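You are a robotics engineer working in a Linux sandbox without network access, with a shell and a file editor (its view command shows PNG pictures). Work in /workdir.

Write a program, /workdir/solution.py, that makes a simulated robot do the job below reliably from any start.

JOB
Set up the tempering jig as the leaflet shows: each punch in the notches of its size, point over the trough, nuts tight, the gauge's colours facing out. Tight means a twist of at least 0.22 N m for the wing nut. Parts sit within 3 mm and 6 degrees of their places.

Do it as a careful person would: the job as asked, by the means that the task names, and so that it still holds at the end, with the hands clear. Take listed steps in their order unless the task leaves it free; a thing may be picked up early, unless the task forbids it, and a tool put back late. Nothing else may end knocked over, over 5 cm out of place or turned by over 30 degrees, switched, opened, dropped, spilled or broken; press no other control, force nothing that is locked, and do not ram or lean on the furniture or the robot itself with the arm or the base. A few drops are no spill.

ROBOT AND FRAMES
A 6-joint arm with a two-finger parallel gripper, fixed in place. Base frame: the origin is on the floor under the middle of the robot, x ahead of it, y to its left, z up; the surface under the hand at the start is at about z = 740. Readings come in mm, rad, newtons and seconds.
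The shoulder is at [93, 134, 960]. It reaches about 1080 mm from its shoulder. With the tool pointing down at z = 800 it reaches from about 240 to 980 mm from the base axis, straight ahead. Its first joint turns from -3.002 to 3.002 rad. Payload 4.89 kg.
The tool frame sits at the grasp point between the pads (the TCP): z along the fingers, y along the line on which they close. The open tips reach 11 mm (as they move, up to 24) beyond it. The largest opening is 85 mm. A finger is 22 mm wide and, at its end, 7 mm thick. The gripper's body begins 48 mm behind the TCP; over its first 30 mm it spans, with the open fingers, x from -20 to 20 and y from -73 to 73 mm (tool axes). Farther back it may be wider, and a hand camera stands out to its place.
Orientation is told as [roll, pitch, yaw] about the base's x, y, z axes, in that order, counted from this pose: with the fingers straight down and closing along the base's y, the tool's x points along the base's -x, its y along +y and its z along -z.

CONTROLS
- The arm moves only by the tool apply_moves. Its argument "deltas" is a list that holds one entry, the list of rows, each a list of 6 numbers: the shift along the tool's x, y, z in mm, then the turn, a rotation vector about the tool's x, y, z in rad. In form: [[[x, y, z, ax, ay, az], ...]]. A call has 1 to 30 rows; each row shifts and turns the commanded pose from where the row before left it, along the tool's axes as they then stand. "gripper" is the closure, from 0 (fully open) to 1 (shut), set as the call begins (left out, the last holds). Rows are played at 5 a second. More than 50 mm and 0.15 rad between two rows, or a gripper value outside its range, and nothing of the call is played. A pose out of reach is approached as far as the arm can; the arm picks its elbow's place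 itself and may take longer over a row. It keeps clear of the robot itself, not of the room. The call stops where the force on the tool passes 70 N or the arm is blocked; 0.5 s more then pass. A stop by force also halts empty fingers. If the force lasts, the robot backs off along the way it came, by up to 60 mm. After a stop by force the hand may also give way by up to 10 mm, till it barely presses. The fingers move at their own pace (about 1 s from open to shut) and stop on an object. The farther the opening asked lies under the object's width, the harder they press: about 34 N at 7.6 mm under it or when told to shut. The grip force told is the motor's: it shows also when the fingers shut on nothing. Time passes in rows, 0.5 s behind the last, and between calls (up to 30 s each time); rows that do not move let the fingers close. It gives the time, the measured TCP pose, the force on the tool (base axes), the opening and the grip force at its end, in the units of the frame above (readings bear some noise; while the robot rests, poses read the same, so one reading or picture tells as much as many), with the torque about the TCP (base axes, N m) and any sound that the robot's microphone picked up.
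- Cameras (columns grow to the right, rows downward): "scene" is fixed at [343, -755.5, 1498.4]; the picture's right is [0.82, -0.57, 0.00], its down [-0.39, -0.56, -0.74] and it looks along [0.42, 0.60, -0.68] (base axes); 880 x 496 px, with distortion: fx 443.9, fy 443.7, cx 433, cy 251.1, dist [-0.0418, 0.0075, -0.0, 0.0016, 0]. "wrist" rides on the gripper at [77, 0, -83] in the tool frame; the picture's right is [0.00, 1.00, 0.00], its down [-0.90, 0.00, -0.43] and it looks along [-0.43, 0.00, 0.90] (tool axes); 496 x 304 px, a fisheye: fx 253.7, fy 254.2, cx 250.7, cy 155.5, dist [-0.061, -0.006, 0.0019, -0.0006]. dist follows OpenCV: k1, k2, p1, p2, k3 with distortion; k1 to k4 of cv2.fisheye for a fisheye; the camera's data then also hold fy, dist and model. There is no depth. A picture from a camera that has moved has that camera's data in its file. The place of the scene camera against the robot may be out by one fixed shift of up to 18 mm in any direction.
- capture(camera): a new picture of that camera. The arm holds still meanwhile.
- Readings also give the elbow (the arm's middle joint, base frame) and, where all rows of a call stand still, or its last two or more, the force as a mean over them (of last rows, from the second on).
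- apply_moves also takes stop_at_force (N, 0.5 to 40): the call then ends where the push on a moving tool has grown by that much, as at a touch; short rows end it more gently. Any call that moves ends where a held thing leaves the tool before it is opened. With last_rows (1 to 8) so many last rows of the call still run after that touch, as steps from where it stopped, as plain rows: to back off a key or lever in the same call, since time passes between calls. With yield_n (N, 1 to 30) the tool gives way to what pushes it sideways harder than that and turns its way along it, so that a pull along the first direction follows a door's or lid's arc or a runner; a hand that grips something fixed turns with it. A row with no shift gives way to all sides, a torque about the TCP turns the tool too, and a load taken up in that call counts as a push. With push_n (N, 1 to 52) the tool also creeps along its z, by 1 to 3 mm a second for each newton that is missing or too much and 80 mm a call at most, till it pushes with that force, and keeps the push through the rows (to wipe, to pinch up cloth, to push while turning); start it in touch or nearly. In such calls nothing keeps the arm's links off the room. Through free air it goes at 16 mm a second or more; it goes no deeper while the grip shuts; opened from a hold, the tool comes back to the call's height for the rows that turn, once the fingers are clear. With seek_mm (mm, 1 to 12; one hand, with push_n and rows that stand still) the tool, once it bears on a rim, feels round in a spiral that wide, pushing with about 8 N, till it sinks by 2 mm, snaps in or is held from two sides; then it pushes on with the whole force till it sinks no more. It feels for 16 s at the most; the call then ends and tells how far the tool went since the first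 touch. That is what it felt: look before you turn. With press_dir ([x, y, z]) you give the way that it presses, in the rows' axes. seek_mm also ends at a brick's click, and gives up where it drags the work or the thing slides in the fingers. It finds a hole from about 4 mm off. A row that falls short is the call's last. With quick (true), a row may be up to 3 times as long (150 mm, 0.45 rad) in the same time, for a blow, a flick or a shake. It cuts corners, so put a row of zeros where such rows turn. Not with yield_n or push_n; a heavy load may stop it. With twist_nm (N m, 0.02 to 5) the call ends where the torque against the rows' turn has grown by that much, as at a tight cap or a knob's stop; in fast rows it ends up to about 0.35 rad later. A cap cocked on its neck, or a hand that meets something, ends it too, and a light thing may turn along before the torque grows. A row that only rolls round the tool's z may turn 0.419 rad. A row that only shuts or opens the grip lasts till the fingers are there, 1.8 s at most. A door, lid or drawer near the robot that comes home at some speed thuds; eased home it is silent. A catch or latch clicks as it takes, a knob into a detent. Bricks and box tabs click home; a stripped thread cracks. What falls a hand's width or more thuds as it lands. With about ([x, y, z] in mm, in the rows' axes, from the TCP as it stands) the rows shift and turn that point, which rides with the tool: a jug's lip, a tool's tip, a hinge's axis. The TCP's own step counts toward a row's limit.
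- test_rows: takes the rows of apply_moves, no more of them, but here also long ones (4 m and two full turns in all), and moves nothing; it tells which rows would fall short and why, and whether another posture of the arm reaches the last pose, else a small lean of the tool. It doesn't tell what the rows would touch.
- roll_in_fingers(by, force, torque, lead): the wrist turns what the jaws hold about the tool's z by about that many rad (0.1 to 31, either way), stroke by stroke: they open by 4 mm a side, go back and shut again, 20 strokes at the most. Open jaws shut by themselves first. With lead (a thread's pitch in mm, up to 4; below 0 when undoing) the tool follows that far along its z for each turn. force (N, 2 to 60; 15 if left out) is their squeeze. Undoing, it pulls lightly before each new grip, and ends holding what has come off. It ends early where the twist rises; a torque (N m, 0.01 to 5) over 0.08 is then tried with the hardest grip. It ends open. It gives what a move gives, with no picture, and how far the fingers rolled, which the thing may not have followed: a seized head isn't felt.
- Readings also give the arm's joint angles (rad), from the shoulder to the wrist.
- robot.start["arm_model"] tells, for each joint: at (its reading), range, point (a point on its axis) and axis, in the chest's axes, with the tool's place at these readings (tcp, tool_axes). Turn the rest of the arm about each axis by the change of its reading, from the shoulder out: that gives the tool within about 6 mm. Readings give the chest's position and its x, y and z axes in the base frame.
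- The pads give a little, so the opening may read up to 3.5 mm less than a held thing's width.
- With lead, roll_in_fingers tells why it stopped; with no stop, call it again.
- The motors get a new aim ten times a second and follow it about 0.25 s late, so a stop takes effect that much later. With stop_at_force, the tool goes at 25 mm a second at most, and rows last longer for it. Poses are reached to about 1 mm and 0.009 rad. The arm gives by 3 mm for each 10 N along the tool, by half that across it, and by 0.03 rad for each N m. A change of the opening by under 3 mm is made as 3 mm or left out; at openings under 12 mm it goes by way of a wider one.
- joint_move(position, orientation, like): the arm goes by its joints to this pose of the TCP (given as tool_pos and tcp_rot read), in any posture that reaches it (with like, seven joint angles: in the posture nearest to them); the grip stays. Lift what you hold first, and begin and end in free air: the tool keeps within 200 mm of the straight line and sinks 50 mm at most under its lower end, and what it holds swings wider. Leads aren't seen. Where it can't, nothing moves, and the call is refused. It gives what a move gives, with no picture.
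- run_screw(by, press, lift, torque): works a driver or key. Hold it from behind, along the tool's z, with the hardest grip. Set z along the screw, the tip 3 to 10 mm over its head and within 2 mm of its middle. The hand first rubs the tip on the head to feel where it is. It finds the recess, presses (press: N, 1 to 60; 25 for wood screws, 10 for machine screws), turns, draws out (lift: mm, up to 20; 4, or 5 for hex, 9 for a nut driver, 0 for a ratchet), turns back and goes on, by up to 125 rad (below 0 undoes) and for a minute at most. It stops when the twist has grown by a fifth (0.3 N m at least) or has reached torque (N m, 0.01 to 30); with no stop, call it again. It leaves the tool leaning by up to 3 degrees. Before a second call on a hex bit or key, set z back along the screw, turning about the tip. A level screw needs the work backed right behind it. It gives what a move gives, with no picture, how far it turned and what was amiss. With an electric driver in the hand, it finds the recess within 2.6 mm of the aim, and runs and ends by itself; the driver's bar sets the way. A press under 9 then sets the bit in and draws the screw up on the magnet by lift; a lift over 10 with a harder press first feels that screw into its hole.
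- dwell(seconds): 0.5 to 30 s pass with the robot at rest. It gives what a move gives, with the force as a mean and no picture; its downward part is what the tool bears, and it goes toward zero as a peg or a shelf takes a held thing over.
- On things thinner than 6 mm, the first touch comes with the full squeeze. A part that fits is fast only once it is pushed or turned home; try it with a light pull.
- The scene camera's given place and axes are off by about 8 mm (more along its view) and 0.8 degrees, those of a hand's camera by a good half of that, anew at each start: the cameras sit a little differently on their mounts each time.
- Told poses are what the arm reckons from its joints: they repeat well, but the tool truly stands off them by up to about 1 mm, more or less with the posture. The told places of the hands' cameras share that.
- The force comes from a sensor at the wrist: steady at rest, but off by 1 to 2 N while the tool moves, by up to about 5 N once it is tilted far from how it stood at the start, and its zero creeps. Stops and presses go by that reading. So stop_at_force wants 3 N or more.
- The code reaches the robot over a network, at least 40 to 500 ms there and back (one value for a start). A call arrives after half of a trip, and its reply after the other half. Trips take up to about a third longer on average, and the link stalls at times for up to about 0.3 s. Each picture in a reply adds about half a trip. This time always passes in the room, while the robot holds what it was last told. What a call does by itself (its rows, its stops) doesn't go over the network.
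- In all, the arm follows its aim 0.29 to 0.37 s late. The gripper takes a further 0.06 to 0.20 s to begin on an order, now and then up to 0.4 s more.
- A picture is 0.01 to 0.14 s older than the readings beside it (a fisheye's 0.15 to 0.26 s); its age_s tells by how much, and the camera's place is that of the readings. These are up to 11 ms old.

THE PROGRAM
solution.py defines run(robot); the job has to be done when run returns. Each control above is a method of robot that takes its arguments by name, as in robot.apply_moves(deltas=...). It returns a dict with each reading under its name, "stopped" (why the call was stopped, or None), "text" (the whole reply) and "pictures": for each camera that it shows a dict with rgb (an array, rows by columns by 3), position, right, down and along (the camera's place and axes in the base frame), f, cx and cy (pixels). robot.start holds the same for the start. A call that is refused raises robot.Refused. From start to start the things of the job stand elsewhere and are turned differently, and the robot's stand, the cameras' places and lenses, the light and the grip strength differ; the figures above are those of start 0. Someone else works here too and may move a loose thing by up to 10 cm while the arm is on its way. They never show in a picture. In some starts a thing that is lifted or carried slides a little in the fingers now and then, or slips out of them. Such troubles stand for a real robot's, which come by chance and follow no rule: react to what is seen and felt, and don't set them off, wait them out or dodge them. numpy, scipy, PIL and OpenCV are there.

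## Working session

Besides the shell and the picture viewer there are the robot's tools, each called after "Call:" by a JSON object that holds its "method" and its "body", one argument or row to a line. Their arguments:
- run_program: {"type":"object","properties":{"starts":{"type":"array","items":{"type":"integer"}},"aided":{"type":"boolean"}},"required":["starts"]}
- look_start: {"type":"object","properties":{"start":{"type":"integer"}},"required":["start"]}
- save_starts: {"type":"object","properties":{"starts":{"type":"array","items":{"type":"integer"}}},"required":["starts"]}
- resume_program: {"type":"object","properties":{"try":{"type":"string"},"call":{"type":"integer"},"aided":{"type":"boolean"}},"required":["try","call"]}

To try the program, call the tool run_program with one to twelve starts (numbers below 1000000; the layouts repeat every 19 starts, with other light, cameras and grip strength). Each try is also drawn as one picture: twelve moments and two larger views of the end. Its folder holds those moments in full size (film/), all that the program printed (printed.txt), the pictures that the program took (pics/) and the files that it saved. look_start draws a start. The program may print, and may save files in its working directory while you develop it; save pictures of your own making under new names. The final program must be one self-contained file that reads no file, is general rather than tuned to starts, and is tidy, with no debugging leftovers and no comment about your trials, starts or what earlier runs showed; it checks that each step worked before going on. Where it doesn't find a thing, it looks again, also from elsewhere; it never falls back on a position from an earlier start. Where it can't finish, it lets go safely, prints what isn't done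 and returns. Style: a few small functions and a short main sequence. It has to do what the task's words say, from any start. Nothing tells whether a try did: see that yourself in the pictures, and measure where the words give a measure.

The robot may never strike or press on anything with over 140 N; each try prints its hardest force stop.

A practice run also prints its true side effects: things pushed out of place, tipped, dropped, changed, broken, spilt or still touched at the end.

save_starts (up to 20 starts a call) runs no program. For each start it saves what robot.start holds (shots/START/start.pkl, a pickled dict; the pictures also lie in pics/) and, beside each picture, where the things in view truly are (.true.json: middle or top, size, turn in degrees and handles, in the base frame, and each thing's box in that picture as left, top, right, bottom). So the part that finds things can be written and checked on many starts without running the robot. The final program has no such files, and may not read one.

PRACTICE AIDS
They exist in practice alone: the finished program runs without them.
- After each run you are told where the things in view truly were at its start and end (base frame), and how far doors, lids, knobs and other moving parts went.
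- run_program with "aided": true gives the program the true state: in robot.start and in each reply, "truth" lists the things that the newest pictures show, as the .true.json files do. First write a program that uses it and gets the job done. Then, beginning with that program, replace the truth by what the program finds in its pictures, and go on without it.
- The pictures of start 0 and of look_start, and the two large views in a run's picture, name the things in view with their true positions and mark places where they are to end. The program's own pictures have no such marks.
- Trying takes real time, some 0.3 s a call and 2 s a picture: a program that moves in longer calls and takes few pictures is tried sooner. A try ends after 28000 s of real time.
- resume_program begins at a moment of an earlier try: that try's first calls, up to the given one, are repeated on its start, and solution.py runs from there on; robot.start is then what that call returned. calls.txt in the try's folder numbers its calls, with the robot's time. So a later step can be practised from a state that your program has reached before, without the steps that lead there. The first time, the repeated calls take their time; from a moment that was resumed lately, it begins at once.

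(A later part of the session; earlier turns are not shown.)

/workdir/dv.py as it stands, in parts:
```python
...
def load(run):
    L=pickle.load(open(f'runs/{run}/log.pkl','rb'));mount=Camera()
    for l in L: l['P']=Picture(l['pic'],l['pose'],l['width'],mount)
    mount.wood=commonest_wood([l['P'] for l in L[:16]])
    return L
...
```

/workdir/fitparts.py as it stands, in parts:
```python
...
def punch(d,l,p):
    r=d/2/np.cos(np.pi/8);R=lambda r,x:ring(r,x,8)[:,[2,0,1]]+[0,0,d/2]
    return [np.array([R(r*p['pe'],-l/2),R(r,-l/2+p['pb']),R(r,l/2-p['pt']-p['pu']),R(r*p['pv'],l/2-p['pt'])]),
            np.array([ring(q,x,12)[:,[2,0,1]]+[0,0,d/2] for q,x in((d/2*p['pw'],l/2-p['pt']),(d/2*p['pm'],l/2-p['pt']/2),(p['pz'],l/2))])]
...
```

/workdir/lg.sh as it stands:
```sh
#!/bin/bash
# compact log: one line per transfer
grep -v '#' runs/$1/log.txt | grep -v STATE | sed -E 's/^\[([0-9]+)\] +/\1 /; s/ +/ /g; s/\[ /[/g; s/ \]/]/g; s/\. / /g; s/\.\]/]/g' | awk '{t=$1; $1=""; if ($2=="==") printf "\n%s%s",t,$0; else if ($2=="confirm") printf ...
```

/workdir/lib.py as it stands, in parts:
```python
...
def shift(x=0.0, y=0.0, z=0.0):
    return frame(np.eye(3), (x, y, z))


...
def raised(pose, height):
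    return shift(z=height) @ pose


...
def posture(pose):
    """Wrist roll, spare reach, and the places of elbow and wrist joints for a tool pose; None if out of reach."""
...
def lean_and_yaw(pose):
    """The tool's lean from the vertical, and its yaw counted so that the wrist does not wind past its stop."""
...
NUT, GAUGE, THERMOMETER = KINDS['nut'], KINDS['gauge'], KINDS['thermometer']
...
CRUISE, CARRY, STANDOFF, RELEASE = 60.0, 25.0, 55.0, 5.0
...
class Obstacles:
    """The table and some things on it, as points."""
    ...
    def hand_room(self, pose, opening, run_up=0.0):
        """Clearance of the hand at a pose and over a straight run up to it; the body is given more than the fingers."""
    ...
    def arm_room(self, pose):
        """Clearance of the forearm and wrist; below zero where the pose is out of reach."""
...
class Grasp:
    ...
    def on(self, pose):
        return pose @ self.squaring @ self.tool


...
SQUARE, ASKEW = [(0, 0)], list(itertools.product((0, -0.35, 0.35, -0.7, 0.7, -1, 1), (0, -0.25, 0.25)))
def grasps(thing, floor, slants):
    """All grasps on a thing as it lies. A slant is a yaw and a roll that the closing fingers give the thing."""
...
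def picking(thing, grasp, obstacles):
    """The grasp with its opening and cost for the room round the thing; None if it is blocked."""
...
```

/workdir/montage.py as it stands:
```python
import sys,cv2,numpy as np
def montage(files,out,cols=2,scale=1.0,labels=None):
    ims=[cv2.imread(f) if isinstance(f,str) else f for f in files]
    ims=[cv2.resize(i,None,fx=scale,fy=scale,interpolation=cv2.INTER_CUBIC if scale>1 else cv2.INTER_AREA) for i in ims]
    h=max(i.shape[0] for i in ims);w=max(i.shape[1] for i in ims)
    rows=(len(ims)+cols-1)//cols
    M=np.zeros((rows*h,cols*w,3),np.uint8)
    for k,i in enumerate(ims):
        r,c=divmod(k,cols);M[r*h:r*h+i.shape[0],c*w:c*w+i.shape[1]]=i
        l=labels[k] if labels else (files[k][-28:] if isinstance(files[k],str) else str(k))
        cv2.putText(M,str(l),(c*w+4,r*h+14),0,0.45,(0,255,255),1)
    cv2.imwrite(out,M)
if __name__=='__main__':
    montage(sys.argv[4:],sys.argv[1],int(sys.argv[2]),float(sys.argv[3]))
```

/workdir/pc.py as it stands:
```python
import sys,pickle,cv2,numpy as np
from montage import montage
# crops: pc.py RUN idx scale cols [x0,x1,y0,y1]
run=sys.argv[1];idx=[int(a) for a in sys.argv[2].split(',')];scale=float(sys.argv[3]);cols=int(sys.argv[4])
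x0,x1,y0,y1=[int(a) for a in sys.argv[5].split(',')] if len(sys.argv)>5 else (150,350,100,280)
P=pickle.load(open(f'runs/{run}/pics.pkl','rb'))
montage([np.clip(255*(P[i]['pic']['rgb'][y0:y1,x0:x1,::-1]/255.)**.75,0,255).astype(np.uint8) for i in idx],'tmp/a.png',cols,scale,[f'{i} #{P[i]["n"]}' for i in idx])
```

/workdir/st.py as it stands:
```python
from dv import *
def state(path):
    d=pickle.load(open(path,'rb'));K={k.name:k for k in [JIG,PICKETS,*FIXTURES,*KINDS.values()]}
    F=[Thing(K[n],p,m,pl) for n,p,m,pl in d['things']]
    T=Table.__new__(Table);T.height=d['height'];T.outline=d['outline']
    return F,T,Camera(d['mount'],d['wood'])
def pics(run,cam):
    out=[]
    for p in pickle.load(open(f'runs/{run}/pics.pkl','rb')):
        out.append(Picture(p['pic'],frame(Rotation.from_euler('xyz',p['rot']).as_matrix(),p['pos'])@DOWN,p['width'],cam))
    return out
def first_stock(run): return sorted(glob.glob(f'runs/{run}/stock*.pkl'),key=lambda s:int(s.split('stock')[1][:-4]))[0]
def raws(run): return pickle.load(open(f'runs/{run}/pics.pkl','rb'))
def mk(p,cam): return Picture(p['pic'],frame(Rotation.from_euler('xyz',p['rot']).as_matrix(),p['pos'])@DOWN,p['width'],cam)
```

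Call:
{"method": "run_program", "body": {
  "starts": [19,20,35,31],
  "aided": true
}}

```text
start 19: the program ran to its end; ended at 1955 s after 972 calls; force stops 0; side effects: none; picture: runs/020_start19/film.png
truly, at the start (base frame, mm): tempering jig base middle [695.0, -55.0, 784.0], turned -90.0 degrees; firebrick strip middle [718.0, 150.0, 748.0], turned 1.0 degrees; copper comb middle [719.0, 191.0, 749.0], turned 0.0 degrees; steel comb middle [710.0, 250.0, 757.0], turned 0.0 degrees; quench trough middle [840.0, -45.0, 748.0], turned -90.0 degrees; small hardened punch middle [817.0, -335.0, 748.0], turned -82.0 degrees; medium hardened punch middle [378.0, -166.0, 749.0], turned 22.0 degrees; large hardened punch middle [739.0, -290.0, 751.0], turned -98.0 degrees; large hardened punch middle [639.0, -309.0, 751.0], turned -86.0 degrees; medium hardened punch middle [955.0, -322.0, 749.0], turned 3.0 degrees; small hardened punch middle [688.0, -284.0, 748.0], turned -90.0 degrees; clamp bar middle [602.0, 325.0, 751.0], turned 179.0 degrees; spacer sleeve middle [985.0, -434.0, 762.0], turned 98.0 degrees; brass collar middle [541.0, -333.0, 744.0], turned 109.0 degrees; spacer sleeve middle [627.0, -430.0, 762.0], turned 41.0 degrees; brass collar middle [514.0, -197.0, 744.0], turned 161.0 degrees
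truly, at the end (base frame, mm): tempering jig base middle [695.0, -55.0, 784.0], turned -90.0 degrees; firebrick strip middle [752.0, -54.0, 758.0], turned -90.0 degrees; copper comb middle [753.0, -55.0, 775.0], turned -90.0 degrees; steel comb middle [708.0, -55.0, 767.0], turned -90.0 degrees; quench trough middle [653.0, -55.0, 758.0], turned 90.0 degrees; small hardened punch middle [723.0, 40.0, 785.0], turned -180.0 degrees; medium hardened punch middle [719.0, -112.0, 783.0], turned -180.0 degrees; large hardened punch middle [717.0, -36.0, 782.0], turned -180.0 degrees; large hardened punch middle [717.0, -74.0, 782.0], turned -180.0 degrees; medium hardened punch middle [719.0, 2.0, 783.0], turned 180.0 degrees; small hardened punch middle [721.0, -150.0, 785.0], turned -180.0 degrees; clamp bar middle [726.0, -54.0, 804.0], turned -90.0 degrees; spacer sleeve middle [725.0, 81.0, 772.0], turned 100.0 degrees; brass collar middle [726.0, 81.0, 806.0], turned -42.0 degrees; spacer sleeve middle [725.0, -189.0, 772.0], turned -34.0 degrees; brass collar middle [726.0, -190.0, 806.0], turned 157.0 degrees
The jig is set up.

start 20: the program ran to its end; ended at 1688 s after 723 calls; force stops 0; side effects: none; picture: runs/020_start20/film.png
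truly, at the start (base frame, mm): tempering jig base middle [695.0, -105.0, 784.0], turned -90.0 degrees; firebrick strip middle [758.0, 107.0, 748.0], turned -12.0 degrees; copper comb middle [729.0, 189.0, 749.0], turned -2.0 degrees; steel comb middle [558.0, 88.0, 757.0], turned 84.0 degrees; quench trough middle [846.0, -71.0, 748.0], turned -93.0 degrees; small hardened punch middle [839.0, -312.0, 748.0], turned -94.0 degrees; medium hardened punch middle [710.0, -307.0, 749.0], turned -12.0 degrees; large hardened punch middle [705.0, -372.0, 751.0], turned 4.0 degrees; large hardened punch middle [523.0, -118.0, 751.0], turned -95.0 degrees; medium hardened punch middle [921.0, -436.0, 749.0], turned 42.0 degrees; small hardened punch middle [497.0, -267.0, 748.0], turned 125.0 degrees; clamp bar middle [719.0, 235.0, 751.0], turned -1.0 degrees; spacer sleeve middle [598.0, -434.0, 762.0], turned -174.0 degrees; brass collar middle [836.0, -410.0, 744.0], turned -17.0 degrees; spacer sleeve middle [570.0, -534.0, 762.0], turned -122.0 degrees; brass collar middle [426.0, -298.0, 744.0], turned -79.0 degrees
truly, at the end (base frame, mm): tempering jig base middle [695.0, -105.0, 784.0], turned -90.0 degrees; firebrick strip middle [752.0, -105.0, 758.0], turned 90.0 degrees; copper comb middle [753.0, -105.0, 775.0], turned -90.0 degrees; steel comb middle [708.0, -105.0, 767.0], turned 90.0 degrees; quench trough middle [654.0, -104.0, 758.0], turned -90.0 degrees; small hardened punch middle [721.0, -9.0, 785.0], turned 180.0 degrees; medium hardened punch middle [719.0, -161.0, 783.0], turned -180.0 degrees; large hardened punch middle [717.0, -86.0, 782.0], turned 180.0 degrees; large hardened punch middle [716.0, -124.0, 782.0], turned -180.0 degrees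; medium hardened punch middle [719.0, -48.0, 783.0], turned 180.0 degrees; small hardened punch middle [722.0, -200.0, 785.0], turned -180.0 degrees; clamp bar middle [726.0, -105.0, 804.0], turned -90.0 degrees; spacer sleeve middle [726.0, -239.0, 772.0], turned 77.0 degrees; brass collar middle [726.0, 30.0, 806.0], turned 66.0 degrees; spacer sleeve middle [726.0, 30.0, 772.0], turned 23.0 degrees; brass collar middle [726.0, -240.0, 806.0], turned 120.0 degrees
Stopped: dev: too many surveys. Not done: nut, cover, gauge, thermometer

start 35: the program ran to its end; ended at 1732 s after 838 calls; force stops 0; side effects: none; picture: runs/020_start35/film.png
truly, at the start (base frame, mm): tempering jig base middle [695.0, -55.0, 784.0], turned -90.0 degrees; firebrick strip middle [726.0, 141.0, 748.0], turned 173.0 degrees; copper comb middle [730.0, 198.0, 749.0], turned -3.0 degrees; steel comb middle [707.0, 283.0, 757.0], turned -14.0 degrees; quench trough middle [840.0, -45.0, 748.0], turned -90.0 degrees; small hardened punch middle [794.0, -320.0, 748.0], turned -90.0 degrees; medium hardened punch middle [508.0, -285.0, 749.0], turned -95.0 degrees; large hardened punch middle [436.0, -439.0, 751.0], turned -173.0 degrees; large hardened punch middle [430.0, -211.0, 751.0], turned -115.0 degrees; medium hardened punch middle [844.0, -239.0, 749.0], turned -79.0 degrees; small hardened punch middle [541.0, -101.0, 748.0], turned -104.0 degrees; clamp bar middle [765.0, 457.0, 751.0], turned -163.0 degrees; spacer sleeve middle [679.0, -306.0, 762.0], turned 139.0 degrees; brass collar middle [914.0, -420.0, 744.0], turned 115.0 degrees; spacer sleeve middle [550.0, -421.0, 762.0], turned 70.0 degrees; brass collar middle [617.0, -351.0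, 744.0], turned -10.0 degrees
truly, at the end (base frame, mm): tempering jig base middle [695.0, -55.0, 784.0], turned -90.0 degrees; firebrick strip middle [753.0, -56.0, 758.0], turned -90.0 degrees; copper comb middle [752.0, -56.0, 775.0], turned -90.0 degrees; steel comb middle [708.0, -56.0, 767.0], turned -90.0 degrees; quench trough middle [653.0, -55.0, 758.0], turned 90.0 degrees; small hardened punch middle [722.0, 40.0, 785.0], turned 180.0 degrees; medium hardened punch middle [719.0, -113.0, 783.0], turned 180.0 degrees; large hardened punch middle [717.0, -37.0, 782.0], turned 180.0 degrees; large hardened punch middle [717.0, -75.0, 782.0], turned 180.0 degrees; medium hardened punch middle [719.0, 1.0, 783.0], turned -180.0 degrees; small hardened punch middle [721.0, -151.0, 785.0], turned 180.0 degrees; clamp bar middle [726.0, -55.0, 804.0], turned 90.0 degrees; spacer sleeve middle [726.0, 80.0, 772.0], turned -69.0 degrees; brass collar middle [725.0, 80.0, 806.0], turned 55.0 degrees; spacer sleeve middle [726.0, -190.0, 772.0], turned -34.0 degrees; brass collar middle [725.0, -191.0, 806.0], turned -83.0 degrees
The jig is set up.

start 31: the program ran to its end; ended at 1795 s after 875 calls; force stops 0; side effects: none; picture: runs/020_start31/film.png
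truly, at the start (base frame, mm): tempering jig base middle [695.0, -55.0, 784.0], turned -90.0 degrees; firebrick strip middle [667.0, 144.0, 748.0], turned -2.0 degrees; copper comb middle [622.0, 422.0, 749.0], turned -171.0 degrees; steel comb middle [645.0, 213.0, 757.0], turned -169.0 degrees; quench trough middle [840.0, -45.0, 748.0], turned -90.0 degrees; small hardened punch middle [610.0, -301.0, 748.0], turned -69.0 degrees; medium hardened punch middle [541.0, -346.0, 749.0], turned 95.0 degrees; large hardened punch middle [741.0, -329.0, 751.0], turned -86.0 degrees; large hardened punch middle [912.0, -462.0, 751.0], turned 7.0 degrees; medium hardened punch middle [937.0, -327.0, 749.0], turned -145.0 degrees; small hardened punch middle [511.0, 45.0, 748.0], turned -171.0 degrees; clamp bar middle [738.0, 286.0, 751.0], turned -1.0 degrees; spacer sleeve middle [558.0, -459.0, 762.0], turned -106.0 degrees; brass collar middle [542.0, -586.0, 744.0], turned -39.0 degrees; spacer sleeve middle [392.0, -376.0, 762.0], turned 61.0 degrees; brass collar middle [552.0, -209.0, 744.0], turned -137.0 degrees
truly, at the end (base frame, mm): tempering jig base middle [695.0, -55.0, 784.0], turned -90.0 degrees; copper comb middle [752.0, -55.0, 775.0], turned -90.0 degrees; steel comb middle [708.0, -56.0, 767.0], turned -90.0 degrees; quench trough middle [654.0, -54.0, 758.0], turned 90.0 degrees; small hardened punch middle [723.0, 39.0, 785.0], turned 180.0 degrees; medium hardened punch middle [719.0, -113.0, 783.0], turned -179.0 degrees; large hardened punch middle [716.0, -74.0, 782.0], turned -180.0 degrees; large hardened punch middle [716.0, -36.0, 782.0], turned -180.0 degrees; medium hardened punch middle [719.0, 1.0, 783.0], turned -180.0 degrees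; small hardened punch middle [722.0, -151.0, 785.0], turned -180.0 degrees; clamp bar middle [725.0, -56.0, 804.0], turned 90.0 degrees; spacer sleeve middle [726.0, 80.0, 772.0], turned -35.0 degrees; brass collar middle [726.0, 80.0, 806.0], turned -114.0 degrees; spacer sleeve middle [726.0, -189.0, 772.0], turned 40.0 degrees; brass collar middle [725.0, -190.0, 806.0], turned 14.0 degrees; heat cover middle [767.0, -56.0, 811.0], turned 90.0 degrees
The jig is set up.
```

```bash
cd /workdir; cat tmp/t4.txt; cat > lg2.sh <<'EOF'
#!/bin/bash
# only the notable things
for r in "$@"; do echo "#### $r"; ./lg.sh $r | sed -E "s/\| find \[[^]]*punch[^]]*\] -> [a-z]+ punch\[[^|]*//g; s/np.float64//g" | awk 'NR==1 || /!!|SLID|False|None|nut|therm/' | cut -c1-${W:-420}; done
EOF
chmod +x lg2.sh; ./lg2.sh 020_start19 020_start20 020_start35 020_start31
```

```text
1 24 9 62 [(0.48, 'small punch'), (0.5, 'rack'), (0.5, 'trough')] ['small punch', 'medium punch', 'large punch'] []
0 24 9 64 [(0.51, 'steel comb'), (0.52, 'rack'), (0.55, 'medium punch')] ['small punch', 'medium punch', 'large punch'] []
2 24 11 200 [(0.44, 'rack'), (0.52, 'leaflet'), (0.57, 'medium punch')] ['small punch', 'medium punch', 'large punch'] []
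3 24 13 207 [(0.48, 'collar'), (0.51, 'rack'), (0.58, 'sleeve')] ['small punch', 'medium punch', 'large punch'] []
4 24 11 101 [(0.55, 'rack'), (0.56, 'thermometer'), (0.59, 'copper comb')] ['small punch', 'medium punch', 'large punch'] []
5 24 17 101 [(0.5, 'small punch'), (0.51, 'rack'), (0.52, 'large punch')] ['small punch', 'medium punch', 'large punch'] []
6 24 10 69 [(0.44, 'sleeve'), (0.49, 'copper comb'), (0.49, 'small punch')] ['small punch', 'medium punch', 'large punch'] [('medium punch', 907.0, -282.0, 480)]
7 24 9 68 [(0.33, 'thermometer'), (0.5, 'small punch'), (0.56, 'rack')] ['small punch', 'medium punch', 'large punch'] []
8 24 10 70 [(0.41, 'sleeve'), (0.42, 'leaflet'), (0.47, 'large punch')] ['small punch', 'medium punch', 'large punch'] []
9 24 10 71 [(0.5, 'rack'), (0.51, 'leaflet'), (0.54, 'small punch')] ['small punch', 'medium punch', 'large punch'] [('medium punch', 513.0, -504.0, 247)]
10 24 9 69 [(0.37, 'leaflet'), (0.48, 'copper comb'), (0.5, 'rack')] ['small punch', 'medium punch', 'large punch'] [('large punch', 379.0, -511.0, 193)]
11 24 8 68 [(0.46, 'sleeve'), (0.49, 'block'), (0.49, 'rack')] ['small punch', 'medium punch', 'large punch'] []
12 24 10 70 [(0.5, 'large punch'), (0.53, 'rack'), (0.56, 'trough')] ['small punch', 'medium punch', 'large punch'] []
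13 24 10 72 [(0.55, 'rack'), (0.61, 'leaflet'), (0.61, 'medium punch')] ['small punch', 'medium punch', 'large punch'] []
14 24 10 71 [(0.5, 'sleeve'), (0.57, 'rack'), (0.58, 'thermometer')] ['small punch', 'medium punch', 'large punch'] []
15 24 9 69 [(0.55, 'rack'), (0.61, 'leaflet'), (0.61, 'medium punch')] ['small punch', 'medium punch', 'large punch'] []
16 24 9 70 [(0.51, 'rack'), (0.63, 'block'), (0.65, 'large punch')] ['small punch', 'medium punch', 'large punch'] []
17 24 11 74 [(0.31, 'thermometer'), (0.5, 'gauge'), (0.55, 'rack')] ['small punch', 'medium punch', 'large punch'] []
18 24 11 63 [(0.55, 'rack'), (0.55, 'thermometer'), (0.6, 'leaflet')] ['small punch', 'medium punch', 'large punch'] []
#### 020_start19
 | find ['leaflet', 'rack', 'block'] -> block[800, -444, 763]:0.64 leaflet[988, -30, 872]:0.63 rack[710, -637, 760]:0.52 pickets[710, -637, 866]:1.00 4 | find 14 -> sleeve[984, -433, 762]:0.42 steel comb[709, 250, 758]:0.62 medium punch[954, -321, 750]:0.64 20 | find ['sleeve'] -> sleeve[985, -433, 762]:0.47 1 | find ['thermometer'] -> thermometer[488, -446, 768]:0.68/1/1 1 | stock missing []
895 == collar [541 -332 745] (True, 23, 37, 0, 0, [725.0, 81.0, 801.0]) |c 0.84 |c 0.85 |w22.8 | load [0 0 0] 1.0 |low [-0.2 -0.1 0.4 | sits True [-0.8 -0.2 0.2 0.4 15.7 -2.1] 0.74 | find ['nut'] -> nut[621, -469, 748]:0.69/90/1 1
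938 == nut [621 -469 748] (False, (39.5), 54, 30, 40, [620.0, -400.0, 743.0]) |c 0.75 |c 0.7 |w40.0 | load [0 0 0] 1.0 |low [0.3 -0.6 -1.2 | find ['nut'] -> nut[620, -400, 751]:0.67/1/-0 1
972 == nut [620 -400 751] (True, 16.5, 30, 0, 0, [725.0, -189.0, 809.0]) |c 0.68 |c 0.76 |w16.8 | load [0 0 0] 1.0 |low [-0.5 -0.3 8.1 | screwed | sits True [0 -0.2 0.4 -13.2 -2.1 58.2] 0.77 | find ['nut'] -> nut[930, -442, 748]:0.66/90/-0 1
1231 == nut [930 -442 748] (False, (39.5), 54, 20, 19, [700.0, -320.0, 748.0]) |c 0.6 |c 0.72 |w40.0 | load [0 0 0] 1.0 |low [-0.4 0.4 -0.4 | find ['nut'] -> nut[703, -330, 748]:0.70/90/17 1
1269 == nut [703 -330 748] (False, (38.8), 53, 30, 40, [700.0, -320.0, 743.0]) |c 0.68 |c 0.72 |w0.0 | load [1.7 -4 -193.8] 1.09 | !! lower Trouble('the nut slipped') 0.72 | recover the nut slipped [695.4 -312.9 768.4] 0.0 | find ['nut'] -> nut[695, -263, 748]:0.67/89/17 1 | find ['nut'] -> nut[695, -263, 748]:0.64/90/18 1
1311 == nut [695 -263 748] (False, (38.8), 53, 11, 60, [700.0, -320.0, 743.0]) |c 0.7 |c 0.63 | !! pick Lost('the nut was lost') 0.63 | recover the nut was lost [681.7 -275.5 812.8] 53.1 | find ['nut'] -> nut[693, -262, 748]:0.68/90/18 1 | find ['nut'] -> nut[692, -262, 748]:0.65/90/18 1
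1346 == nut [692 -262 748] (False, (38.8), 53, 10, 60, [700.0, -320.0, 743.0]) |c 0.72 |c 0.62 | !! pick Lost('the nut was lost') 0.62 | recover the nut was lost [679.2 -272.5 812] 52.9 | find ['nut'] -> nut[689, -261, 748]:0.64/89/18 1 | find ['nut'] -> nut[689, -261, 748]:0.65/90/17 1
1379 == nut [689 -261 748] (False, (38.8), 53, 10, 60, [680.0, -320.0, 743.0]) |c 0.72 |c 0.65 | !! pick Lost('the nut was lost') 0.65 | recover the nut was lost [675.7 -272.6 812.2] 52.9 | find ['nut'] -> nut[687, -260, 748]:0.67/90/18 1 | find ['nut'] -> nut[687, -259, 748]:0.64/90/20 1
1414 == nut [687 -259 748] (False, (38.4), 52, 10, 61, [680.0, -320.0, 743.0]) |c 0.75 |c 0.61 | !! pick Lost('the nut was lost') 0.61 | recover the nut was lost [678.7 -274.6 819] 52.4 | find ['nut'] -> nut[698, -243, 751]:0.68/1/-0 1 | find ['nut'] -> nut[698, -243, 751]:0.64/0/-0 1
1454 == nut [698 -243 751] (True, 16.5, 30, 0, 0, [725.0, 81.0, 810.0]) |c 0.84 |c 0.76 |w16.8 | load [0 0 0] 1.0 |low [0.2 -0.5 7.7 | screwed | sits True [0.2 0.2 -0.7 -11.6 -11.6 59] 0.7
1750 == cover [828 425 756] (True, 19.4, 33, 0, 0, [767.0, -54.0, 794.0]) |c 0.89 |c 0.8 |w20.0 | load [0 0 0] 1.0 |low [-0.3 -0.6 0.6 | sits True [-0.1 -1.1 0.6 0.6 4.2 -0.7] 0.81 | colourfulness 0.512 | colourfulness 0.024 | colours flip False
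1812 == gauge [508 -43 754] (True, 12, 26, 0, 0, [608.0, -54.0, 750.0]) |c 0.91 |c 0.83 |w12.0 | load [-0.3 0.6 12.1] 1.05 |low [-0.2 0.1 -0.2 | sits True [0.1 0.2 0.3 13.4 -1.2 4.7] 0.84 | find ['thermometer'] -> thermometer[488, -446, 769]:0.68/1/1 1
1856 == thermometer [488 -446 769] (False, 5.5, 20, 45, 45, [480.0, -440.0, 762.0]) |c 0.66 |c 0.65 |w6.0 | load [-0.4 0.4 20.6] 1.01 |low [-0.3 -1.2 -0.3 | find ['thermometer'] -> thermometer[508, -442, 762]:0.66/88/4 1
1895 == thermometer [508 -442 762] (True, 44.2, 58, 52, 39, [767.0, -54.0, 844.0]) |c 0.88 |c 0.78 |w43.7 | load [-0.2 -0 10.3] 1.04 |low [-0.7 -0.7 0.5 | sits True [-1.2 -1.3 -0.8 -6.2 8 -1.4] 0.78
#### 020_start20
 | find ['leaflet', 'rack', 'block'] -> leaflet[982, -104, 874]:0.68 block[801, -495, 764]:0.60 rack[712, -688, 761]:0.49 pickets[712, -688, 867]:1.00 4 | find 14 -> thermometer[898, -536, 755]:0.58/113/1 trough[847, -71, 750]:0.58 small punch[498, -267, 750]:0.61 20 | find ['thermometer'] -> thermometer[898, -536, 755]:0.50/113/-2 1 | stock missing []
881 == sleeve [571 -534 763] (True, 18, 32, 0, 0, [726.0, 31.0, 752.0]) |c 0.67 |c 0.8 |w18.0 | !! lower Trouble('a move was cut short') 0.8 | recover a move was cut short [582 -494.7 822.6] 0.0 | find ['sleeve'] -> sleeve[571, -533, 763]:0.58 1
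952 == bar [719 235 752] (True, 10.6, 25, 0, 0, [726.0, -104.0, 795.0]) |c 0.82 |c 0.7 |w0.0 | load [2.6 8.8 70.9] 1.75 SLID | !! lower Trouble('the bar slipped') 0.7 | recover the bar slipped [726.3 -102.8 834.7] 0.0 | find ['bar'] -> 0 | find 6 -> thermometer[899, -536, 754]:0.59/115/2 collar[837, -410, 746]:0.62 bar[719, 234, 752]:0.63 8 | find ['thermometer'] -> thermometer[898, -536, 755]:0.55/113/-2 1 | stock m
1145 == collar [837 -410 746] (True, 23, 37, 0, 0, [726.0, 31.0, 803.0]) |c 0.85 |c 0.78 |w22.3 | load [0 0 0] 1.0 |low [0.7 0.1 -0.3 | sits True [0.2 -0.9 0.2 -22.2 -13.8 -0.5] 0.69 | find ['nut'] -> nut[562, -378, 750]:0.66/90/2 1
1199 == nut [562 -378 750] (False, (39.5), 54, 30, 39, [560.0, -380.0, 744.0]) |c 0.83 |c 0.85 |w40.0 | load [0 0 0] 1.0 |low [-0.4 0.4 -0.3 | find ['nut'] -> nut[561, -380, 752]:0.61/1/0 1
1234 == nut [561 -380 752] (True, 16.5, 30, 0, 0, [726.0, -239.0, 811.0]) |c 0.65 |c 0.69 |w16.8 | load [0 0 0] 1.0 |low [-0.2 0.5 8.2 | screwed | sits True [0 -0.1 0.3 6.9 -1.6 96.2] 0.68 | find ['cover', 'gauge', 'thermometer', 'nut'] -> cover[842, 358, 758]:0.63 gauge[476, -116, 755]:0.67 nut[819, -618, 750]:0.70/90/-2 thermometer[898, -536, 755]:0.55/114/-0 4 | find ['thermometer'] -> thermometer[898, -536, 755]:
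1606 == nut [819 -618 750] None | !! advance Trouble('the nut could not be reached') 0.3 | recover the nut could not be reached [870.9 -526.1 843.8] 85.2 | !! advance Trouble('dev: too many surveys') 0.3 | recover dev: too many surveys [870.9 -526.1 843.8] 85.2 | !! advance Trouble('dev: too many surveys') 0.3 | recover dev: too many surveys [870.9 -526.1 843.8] 85.2 | !! advance Trouble('dev: too many surveys') 0.3 
#### 020_start35
 | find ['leaflet', 'rack', 'block'] -> leaflet[982, -32, 873]:0.64 block[800, -445, 764]:0.58 rack[710, -638, 761]:0.48 pickets[710, -638, 867]:1.00 4 | find 14 -> large punch[436, -439, 752]:0.56 trough[840, -45, 749]:0.57 gauge[498, 56, 755]:0.60 20 | find ['thermometer'] -> thermometer[674, -356, 764]:0.64/88/0 1 | stock missing []
868 == collar [914 -420 745] (True, 23, 37, 10, 9, [725.0, 80.0, 802.0]) |c 0.81 |c 0.82 |w22.5 | load [0 0 0] 1.0 |low [0.2 -0.2 0.2 | sits True [0.5 -0.3 0.4 -13 -32.1 1.7] 0.66 | find ['nut'] -> nut[628, -426, 749]:0.61/91/-0 1
914 == nut [628 -426 749] (False, (39.5), 48, 30, 40, [560.0, -440.0, 744.0]) |c 0.59 |c 0.65 |w40.0 | load [0 0 0] 1.0 |low [0.5 -0.5 -1.7 | find ['nut'] -> nut[560, -441, 752]:0.58/1/1 1
946 == nut [560 -441 752] (True, 16.5, 30, 0, 0, [725.0, -190.0, 810.0]) |c 0.75 |c 0.72 |w16.8 | load [0 0 0] 1.0 |low [0.6 0.4 8.3 | screwed | sits True [0.2 0.1 0 9 -19.5 97] 0.68 | find ['nut'] -> nut[952, -334, 749]:0.58/89/0 1
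1199 == nut [952 -334 749] (False, (39.5), 54, 20, 19, [560.0, -460.0, 749.0]) |c 0.61 |c 0.72 |w40.0 | load [0 0 0] 1.0 |low [0.3 -0.1 0 | find ['nut'] -> nut[563, -471, 749]:0.65/90/-17 1
1238 == nut [563 -471 749] (False, (38.8), 53, 10, 60, [560.0, -480.0, 744.0]) |c 0.71 |c 0.71 | !! pick Lost('the nut was lost') 0.71 | recover the nut was lost [566.9 -486.9 821.5] 52.8 | find ['nut'] -> nut[563, -448, 752]:0.58/0/-0 1 | find ['nut'] -> nut[563, -448, 752]:0.58/1/1 1
1268 == nut [563 -448 752] (True, 16.5, 30, 0, 0, [725.0, 80.0, 811.0]) |c 0.77 |c 0.72 |w16.8 | load [0 0 0] 1.0 |low [0.4 0.4 7.5 | screwed | sits True [-0 -0.1 -0.3 -7.7 -5.1 86.2] 0.66
1552 == cover [754 355 757] (True, 19.4, 33, 0, 0, [767.0, -55.0, 795.0]) |c 0.8 |c 0.67 |w20.0 | load [0 0 0] 1.0 |low [0.1 0.3 0.3 | sits True [-0.8 0.4 1.5 7.5 1.7 4.7] 0.74 | colourfulness 0.464 | colourfulness 0.031 | colours flip False
1609 == gauge [498 56 755] (True, 12, 26, 0, 0, [608.0, -55.0, 751.0]) |c 0.85 |c 0.78 |w12.0 | load [0 0 0] 1.0 |low [-0 -0.3 0.5 | sits True [-0 -0.5 0.5 -10.3 0.5 3.6] 0.81 | find ['thermometer'] -> thermometer[674, -356, 764]:0.66/88/0 1
1675 == thermometer [674 -356 764] (True, 44.2, 58, 53, 40, [767.0, -55.0, 845.0]) |c 0.75 |c 0.67 |w43.5 | load [0 0 0] 1.0 |low [0.2 0.4 0.6 | sits True [-0.7 -1.2 -0.8 -2 2.3 -1.8] 0.69
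#### 020_start31
 | find ['leaflet', 'rack', 'block'] -> leaflet[985, -29, 874]:0.60 block[800, -445, 765]:0.52 rack[710, -638, 761]:0.49 pickets[710, -638, 867]:1.00 4 | find 14 -> small punch[513, 45, 750]:0.51 medium punch[541, -346, 751]:0.54 large punch[912, -462, 753]:0.54 20 | find ['gauge'] -> gauge[471, -109, 756]:0.70 1 | find ['thermometer'] -> thermometer[780, -511, 777]:0.59/49/-1 1 | stock missing []
903 == collar [542 -586 746] (True, 23, 37, 0, 0, [726.0, 80.0, 803.0]) |c 0.77 |c 0.69 |w21.1 | load [0 0 0] 1.0 |low [-0.3 0.4 0.2 | sits True [-0.7 0.7 1.3 7.5 -39.8 -1.8] 0.66 | find ['nut'] -> nut[622, -463, 750]:0.68/89/0 1
965 == nut [622 -463 750] (False, (39.5), 54, 0, 0, [580.0, -440.0, 750.0]) |c 0.69 |c 0.64 |w40.1 | load [0 0 0] 1.0 |low [0.3 -0 -0.5 | find ['nut'] -> nut[570, -442, 750]:0.60/90/-17 1
1002 == nut [570 -442 750] (False, (38.8), 53, 10, 60, [560.0, -440.0, 745.0]) |c 0.54 |c 0.68 | !! pick Lost('the nut was lost') 0.68 | recover the nut was lost [552.3 -445.7 815.5] 53.0 | find ['nut'] -> nut[590, -438, 753]:0.60/1/-0 1 | find ['nut'] -> nut[590, -438, 753]:0.62/1/-1 1
1037 == nut [590 -438 753] (True, 16.5, 30, 1, 0, [726.0, -190.0, 811.0]) |c 0.71 |c 0.68 |w16.7 | load [0 0 0] 1.0 |low [0.4 0.1 7.9 | screwed | sits True [-0 0.1 0.1 21.6 11.3 68.4] 0.65 | find ['nut'] -> nut[835, -350, 750]:0.64/90/1 1
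1283 == nut [835 -350 750] (False, (39.5), 54, 30, 39, [720.0, -320.0, 745.0]) |c 0.8 |c 0.76 |w40.1 | load [-0.2 -0.6 -68.8] 1.01 |low [-0.2 -0.7 -1.3 | find ['nut'] -> nut[720, -320, 753]:0.63/1/-1 1
1318 == nut [720 -320 753] (True, 16.5, 30, 0, 0, [726.0, 80.0, 812.0]) |c 0.68 |c 0.71 |w16.7 | load [0 0 0] 1.0 |low [0.3 -0.1 7.8 | screwed | sits True [0.4 0.3 0.1 21.3 28.9 56.5] 0.63
1692 == gauge [471 -109 756] (True, 12, 26, 0, 0, [609.0, -55.0, 752.0]) |c 0.74 |c 0.76 |w11.9 | load [0.4 0 0] 1.01 |low [-0.3 -0.1 0.5 | sits True [0.2 -0.5 0.5 -4.4 6.2 -4.4] 0.75 | find ['thermometer'] -> thermometer[780, -511, 778]:0.60/50/-6 1
1742 == thermometer [780 -511 778] (False, 44.2, 58, 11, 54, [640.0, -360.0, 767.0]) |c 0.49 |c 0.61 |w43.5 | load [0.1 -0.2 15.5] 1.01 |low [-0.1 0 -0.2 | find ['thermometer'] -> thermometer[615, -360, 755]:0.54/114/-2 1
1785 == thermometer [615 -360 755] (True, 44.2, 58, 30, 35, [768.0, -55.0, 846.0]) |c 0.53 |c 0.56 |w43.5 | load [0 0 0] 1.0 |low [0.4 0.8 -1.3 | sits True [0.5 0.1 -0.7 11.5 -1.6 1] 0.67
```

View /workdir/runs/020_start31/film.png

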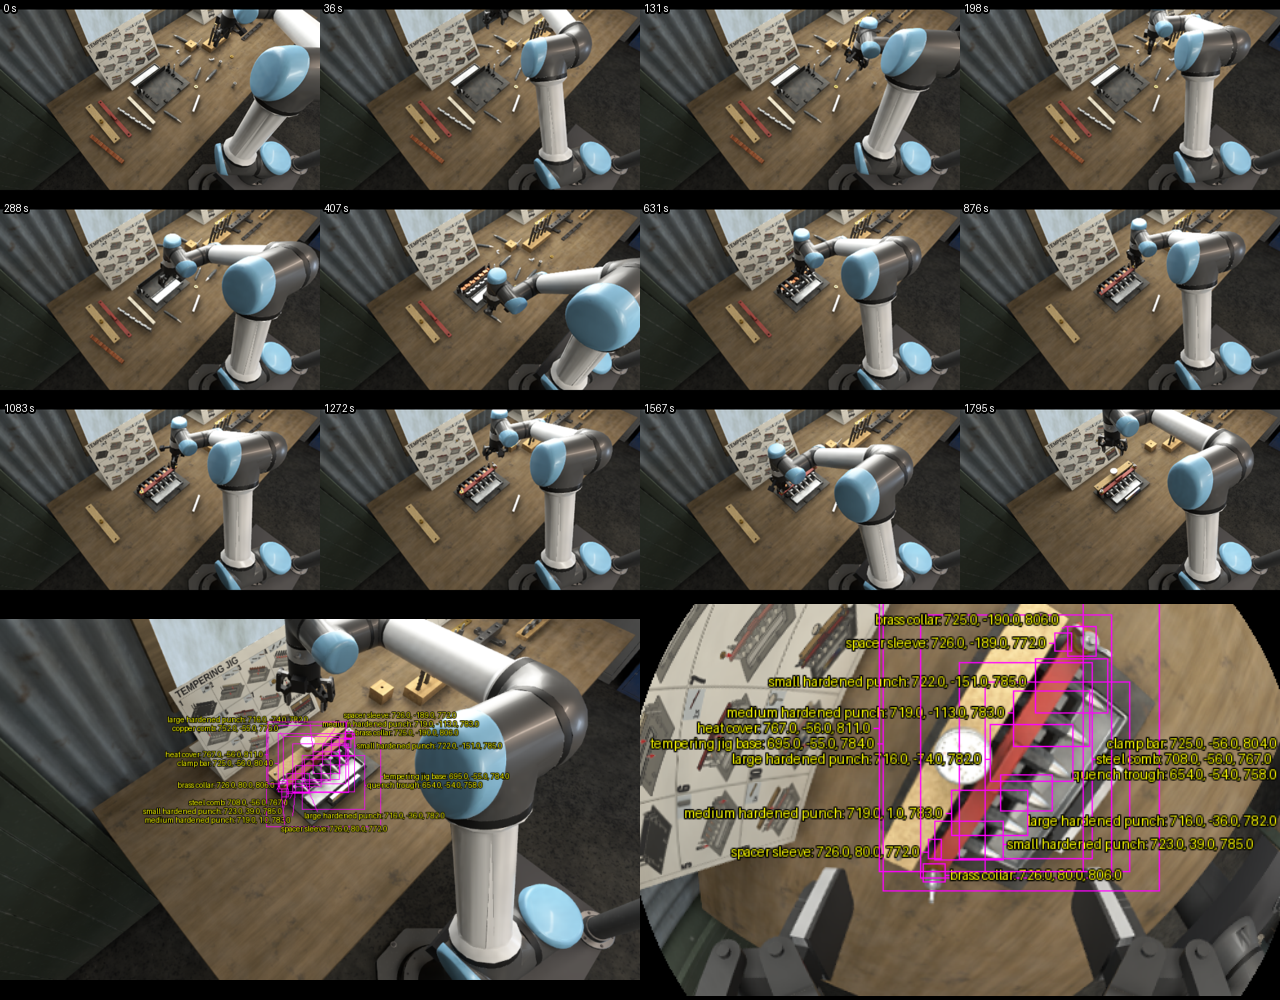

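```bash
cd /workdir; awk '/^\[12[67][0-9]\]|^\[128[0-9]\]|^\[13[12][0-9]\]/' runs/020_start19/log.txt | cut -c1-260 | head -50
```

```text
[1262] #631 t1279 apply {'gripper': 0.0, 'rows': 18, 'sum': [-0.18, -6.98, 0.04, 0.0, -0.0, -1.57]} -> p[700.5, -332.5, 838.5] r[0.003, -0.002, 0.52] F[0.8, 1.0, 0.6] M[-0.14, 0.12, 0.01] w85.1 g0.1  {'mean force': [0.51, 0.88, 0.68]}
[1263] #632 capture 177
[1266] #633 t1284 apply {'gripper': 0.0, 'rows': 18, 'sum': [-0.49, -7.16, -0.02, -0.0, 0.0, -1.57]} -> p[708.2, -334.4, 838.0] r[0.0, -0.002, 2.092] F[-0.1, 0.5, 1.1] M[-0.07, -0.02, 0.0] w85.1 g0.0  {'mean force': [0.16, 0.34, 1.07]}
[1267] #634 capture 178
[1267] find ['nut'] -> nut[703, -330, 748]:0.70/90/17 1
[1269] == nut [ 703. -330.  748.] (False, np.float64(38.8), 53, 30, 40, [700.0, -320.0, 743.0])
[1273] #635 t1292 apply {'gripper': 0.3790588235294118, 'rows': 30, 'sum': [-2.1, -22.43, 13.3, -0.34, -0.04, 3.1]} -> p[720.0, -365.5, 815.0] r[0.07, 0.525, -0.991] F[0.4, 1.6, 1.9] M[-0.31, -0.04, 0.07] w53.1 g0.1  
[1274] #636 t1294 apply {'gripper': 0.3790588235294118, 'rows': 2, 'sum': [0.0, 0.0, 0.0, 0.0, 0.0, 0.0]} -> p[719.9, -365.5, 815.2] r[0.072, 0.525, -0.991] F[0.3, 1.6, 2.1] M[-0.32, -0.06, 0.07] w53.1 g0.0  {'mean force': [0.27, 1.55, 1.99]}
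[1275] #637 capture 179
[1275]   confirm [-0.   0.  -0.1 -2.5 -8.2 -0. ] 0.68
[1276] #638 t1295 apply {'rows': 1, 'sum': [-0.23, -0.5, 15.22, -0.0, -0.0, 0.01]} -> p[715.7, -359.2, 801.4] r[0.07, 0.525, -1.0] F[0.5, 1.6, 2.1] M[-0.31, -0.05, 0.07] w53.1 g0.1  
[1277] #639 t1297 apply {'stop_at_force': 6, 'rows': 10, 'sum': [-0.1, 0.14, 39.96, 0.0, -0.0, 0.0]} -> p[707.9, -340.9, 767.4] r[0.072, 0.523, -1.0] F[0.5, 1.5, 2.1] M[-0.3, -0.05, 0.07] w53.1 g0.0  {'mean force': [0.16, 1.51, 1.95]}
[1279] #640 capture 180
[1279]   confirm [ 0.1 -0.   0.3  2.   6.4  0. ] 0.72
[1280] #641 t1300 apply {'stop_at_force': 3, 'rows': 8, 'sum': [-2.72, -0.35, 4.85, -0.0, 0.0, -0.0]} -> p[707.8, -341.0, 764.1] r[0.07, 0.525, -1.0] F[0.2, 1.4, 2.7] M[-0.3, -0.08, 0.04] w53.1 g0.0 stopped in row 6: the force on the tool changed by as much as
[1281] #642 t1301 apply {'gripper': 1.0, 'rows': 1, 'sum': [0.0, 0.0, 0.0, 0.0, 0.0, 0.0]} -> p[707.9, -341.6, 765.7] r[0.066, 0.525, -1.002] F[-1.6, 1.0, 6.6] M[-0.26, 0.04, 0.08] w39.1 g41.5  {'mean force': [-1.29, 1.01, 5.47]}
[1282] #643 t1302 apply {'rows': 1, 'sum': [0.0, 0.0, 0.0, 0.0, 0.0, 0.0]} -> p[708.0, -341.6, 765.7] r[0.066, 0.525, -1.002] F[-1.5, 1.1, 6.9] M[-0.29, 0.0, 0.06] w39.1 g41.7  {'mean force': [-1.59, 1.23, 6.8]}
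[1282] #644 capture 181
[1283] #645 t1303 apply {'rows': 3, 'sum': [6.16, 0.69, -11.32, 0.0, -0.0, 0.0]} -> p[707.7, -341.1, 775.6] r[0.068, 0.524, -1.002] F[0.4, 1.9, 1.0] M[-0.28, -0.02, 0.06] w0.0 g33.4 stopped in row 3: the held thing left the tool; the commanded pose is now the 
[1283]   picked w 0.0
[1286] #646 t1308 apply {'rows': 19, 'sum': [55.37, 11.38, -14.86, 0.12, -1.21, -0.35]} -> p[695.2, -312.8, 791.0] r[-0.107, -0.702, -0.683] F[-0.6, -1.1, -0.2] M[0.1, -0.05, 0.13] w0.0 g34.2  {'mean force': [-0.43, -1.07, -0.36]}
[1287] #647 capture 182
[1287]   load [   1.7   -4.  -193.8] 1.09 
[1288] #648 t1309 apply {'rows': 3, 'sum': [3.92, 0.56, 4.56, -0.0, 0.0, -0.0]} -> p[695.4, -312.7, 784.8] r[-0.107, -0.702, -0.683] F[0.0, -1.2, -0.2] M[0.09, 0.02, 0.1] w0.0 g33.8  
[1310] find ['nut'] -> nut[695, -263, 748]:0.64/90/18 1
[1311] == nut [ 695. -263.  748.] (False, np.float64(38.8), 53, 11, 60, [700.0, -320.0, 743.0])
[1314] #663 t1346 apply {'gripper': 0.3790588235294118, 'rows': 11, 'sum': [10.8, 11.41, 17.22, 0.12, -0.15, 0.42]} -> p[682.9, -276.4, 820.9] r[-0.078, -0.176, 1.164] F[-0.4, 0.9, 2.4] M[-0.15, -0.03, -0.01] w52.9 g0.1  {'mean force': [-0.2, 0.95, 2.53]}
[1315] #664 capture 189
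[1315]   confirm [  0.3  -0.1   0.   -6.3 -19.1  -0.1] 0.7
[1315] #665 t1347 apply {'rows': 1, 'sum': [-0.08, 0.25, 15.13, 0.0, 0.0, 0.02]} -> p[685.3, -274.5, 805.6] r[-0.085, -0.173, 1.141] F[-0.4, 0.9, 2.6] M[-0.16, -0.01, -0.01] w52.9 g0.0  
[1317] #666 t1350 apply {'stop_at_force': 6, 'rows': 10, 'sum': [-0.02, 0.18, 39.98, -0.0, -0.0, -0.0]} -> p[690.5, -269.4, 766.3] r[-0.084, -0.173, 1.141] F[-0.3, 0.6, 2.6] M[-0.11, 0.0, 0.0] w52.9 g0.1  {'mean force': [-0.15, 0.57, 2.43]}
[1318] #667 capture 190
[1318]   confirm [ -0.2   0.1  -0.1  -6.9 -20.7  -0.1] 0.63
[1319] #668 t1352 apply {'stop_at_force': 3, 'rows': 9, 'sum': [1.17, 0.52, 5.91, 0.0, 0.0, 0.0]} -> p[690.6, -269.6, 763.7] r[-0.084, -0.173, 1.141] F[0.0, 1.2, 3.0] M[-0.19, 0.03, -0.01] w52.9 g0.1 stopped in row 6: the force on the tool changed by as much a
[1321] #669 t1353 apply {'gripper': 1.0, 'rows': 1, 'sum': [0.0, 0.0, 0.0, 0.0, 0.0, 0.0]} -> p[691.5, -270.7, 771.5] r[-0.077, -0.169, 1.14] F[-2.1, 0.0, 19.0] M[0.05, 0.4, -0.03] w27.1 g41.5  {'mean force': [-1.43, 0.51, 12.38]}
[1322] #670 t1354 apply {'rows': 1, 'sum': [0.0, 0.0, 0.0, 0.0, 0.0, 0.0]} -> p[691.5, -270.7, 771.5] r[-0.077, -0.169, 1.142] F[-1.4, -0.4, 18.4] M[0.04, 0.31, 0.04] w27.1 g41.7  {'mean force': [-1.39, -0.3, 18.56]}
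[1323] #671 t1356 apply {'gripper': 0.3790588235294118, 'rows': 1, 'sum': [0.0, 0.0, 0.0, 0.0, 0.0, 0.0]} -> p[691.7, -271.0, 770.8] r[-0.077, -0.169, 1.142] F[0.3, 0.6, 2.3] M[-0.11, 0.08, 0.0] w53.1 g0.2  {'mean force': [0.33, 0.51, 2.68]}
[1324] #672 t1357 apply {'rows': 1, 'sum': [0.0, 0.0, 0.0, 0.0, 0.0, 0.0]} -> p[691.8, -271.0, 770.8] r[-0.077, -0.169, 1.142] F[0.1, 0.7, 2.4] M[-0.12, 0.05, 0.0] w53.1 g0.0  {'mean force': [0.3, 0.63, 2.32]}
[1325] #673 t1359 apply {'rows': 5, 'sum': [0.03, 1.76, -50.74, -0.0, -0.01, -0.02]} -> p[681.7, -275.5, 812.8] r[-0.084, -0.178, 1.161] F[-0.3, 0.6, 2.1] M[-0.12, -0.01, -0.01] w53.1 g0.0  
[1325] !! pick Lost('the nut was lost') 0.63
[1325] recover the nut was lost [ 681.7 -275.5  812.8] 53.1
[1327] #674 t1362 apply {'gripper': 0.0, 'rows': 9, 'sum': [6.28, -8.28, -74.42, -0.07, 0.18, 0.11]} -> p[679.2, -291.1, 887.3] r[0.0, 0.0, 1.051] F[0.5, 0.8, 0.5] M[-0.11, 0.08, -0.01] w85.1 g0.1  {'mean force': [0.18, 0.54, 0.76]}
[1328] #675 capture 191
```

```bash
cd /workdir; python pc.py 020_start19 180,181,190 2.4 3 150,350,130,290
```

```text
(no output)
```

View /workdir/tmp/a.png

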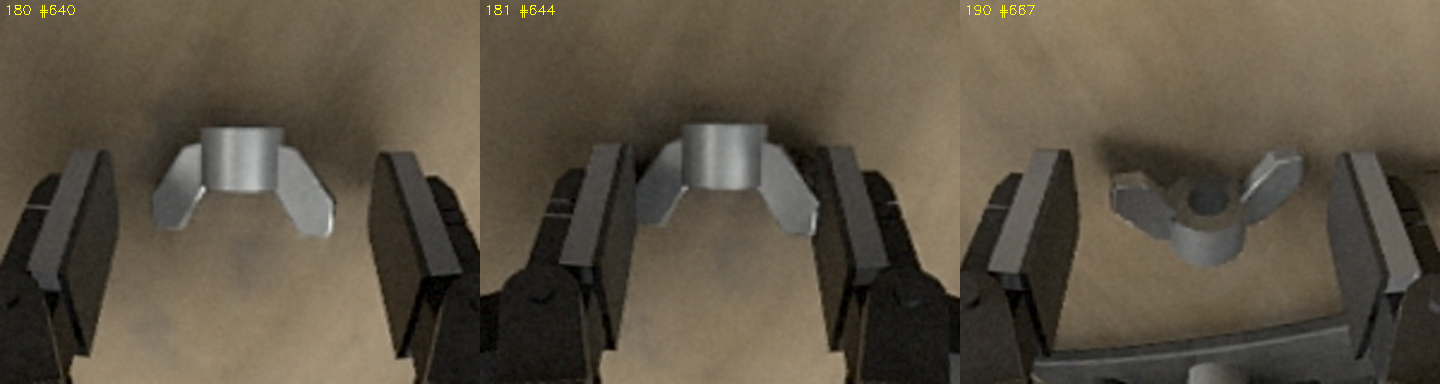

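```bash
cd /workdir; export OMP_NUM_THREADS=1 OPENBLAS_NUM_THREADS=1; cat > t21.py <<'EOF'
from st import *
import collections,lib
run='020_start20'
f=sorted(glob.glob(f'runs/{run}/stock*.pkl'),key=lambda s:int(s.split('stock')[1][:-4]))[-1]
F,T,cam=state(f);th=[t for t in F if t.kind is NUT and not t.placed][0];O=Obstacles([t for t in F if t is not th],T)
print(th.pose,[(t.kind.name,t.middle) for t in F if not t.placed])
g0=lib.grips
def count(sl):
    C=collections.Counter();best=[]
    for g in grasps(th,O.floor,sl):
        pose=g.on(th.pose)
        if not posture(pose): C['reach']+=1
        elif any(not posture(o) for o in (pose@shift(z=-STANDOFF),raised(pose,40))): C['reach2']+=1
        elif any(O.arm_room(o)<0 for o in (pose,pose@shift(z=-STANDOFF),raised(pose,40))): C['arm']+=1;best.append(('arm',round(O.arm_room(pose)),round(O.hand_room(pose,g.width),1)))
        elif O.hand_room(pose,g.width)<.3: C['hand']+=1
        elif not picking(th,g,O): C['other']+=1
        else: C['ok']+=1;best.append((np.degrees(lean_and_yaw(pose)[0]).round(),round(picking(th,g,O).cost,1)))
    print(dict(C),best[:8])
count(SQUARE);count(ASKEW)
lib.grips=lambda k:[((0,0,10),Z,20,(6,4),3)]
count(SQUARE);count(ASKEW)
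EOF
python t21.py; grep -c . runs/020_start20/log.txt; grep -n -B8 "^\[1606\] ==" runs/020_start20/log.txt | grep capture; python - <<'EOF'
import pickle
R=pickle.load(open('/workdir/runs/020_start20/pics.pkl','rb'));print(len(R))
EOF
```

```text
[[  -0.33   -0.01    0.95  808.57]
 [   0.95    0.03    0.33 -621.11]
 [  -0.03    1.     -0.    749.88]
 [   0.      0.      0.      1.  ]] [('jig', array([ 695.98, -104.42,  786.17])), ('leaflet', array([ 981.61, -103.94,  873.52])), ('block', array([ 801.36, -494.55,  764.23])), ('rack', array([ 711.55, -687.8 ,  761.03])), ('pickets', array([ 711.54, -687.8 ,  867.03])), ('cover', array([841.75, 358.24, 757.54])), ('gauge', array([ 476.2 , -115.59,  755.27])), ('nut', array([ 818.98, -617.54,  749.86])), ('thermometer', array([ 897.77, -535.65,  754.71]))]
{'reach': 34, 'arm': 8} [('arm', -52, np.float64(-4.0)), ('arm', -52, np.float64(-4.0)), ('arm', -51, np.float64(-4.0)), ('arm', -49, np.float64(-4.0)), ('arm', -52, np.float64(-4.0)), ('arm', -52, np.float64(-4.0)), ('arm', -51, np.float64(-4.0)), ('arm', -49, np.float64(-12.2))]
{'reach': 797, 'arm': 111, 'hand': 2} [('arm', -51, np.float64(-4.0)), ('arm', -52, np.float64(-4.0)), ('arm', -51, np.float64(-4.0)), ('arm', -49, np.float64(-4.0)), ('arm', -51, np.float64(-4.0)), ('arm', -52, np.float64(-4.0)), ('arm', -51, np.float64(-4.0)), ('arm', -49, np.float64(-12.2))]
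{'reach': 34, 'ok': 8, 'hand': 12, 'arm': 2} [(array([-19.,  -6.,   0.]), np.float64(11.5)), (array([-19.,  -6.,   0.]), np.float64(13.0)), (array([-28., -10.,   0.]), np.float64(11.5)), (array([-28., -10.,   0.]), np.float64(12.9)), (array([-36., -12.,   0.]), np.float64(13.2)), (array([-36., -12.,   0.]), np.float64(14.3)), ('arm', -10, np.float64(-4.0)), (array([-19.,  -6.,   0.]), np.float64(8.9))]
{'reach': 324, 'ok': 12, 'hand': 26, 'arm': 58} [(array([-19.,  -6.,   0.]), np.float64(11.5)), (array([-19.,  -6.,   0.]), np.float64(13.0)), (array([-28., -10.,   0.]), np.float64(11.5)), (array([-28., -10.,   0.]), np.float64(12.9)), (array([-36., -12.,   0.]), np.float64(13.2)), (array([-36., -12.,   0.]), np.float64(14.3)), ('arm', -10, np.float64(-4.0)), (array([-19.,  -6.,   0.]), np.float64(8.9))]
921
894-[1596] #719 capture 216
897-[1603] #722 capture 217
218
```

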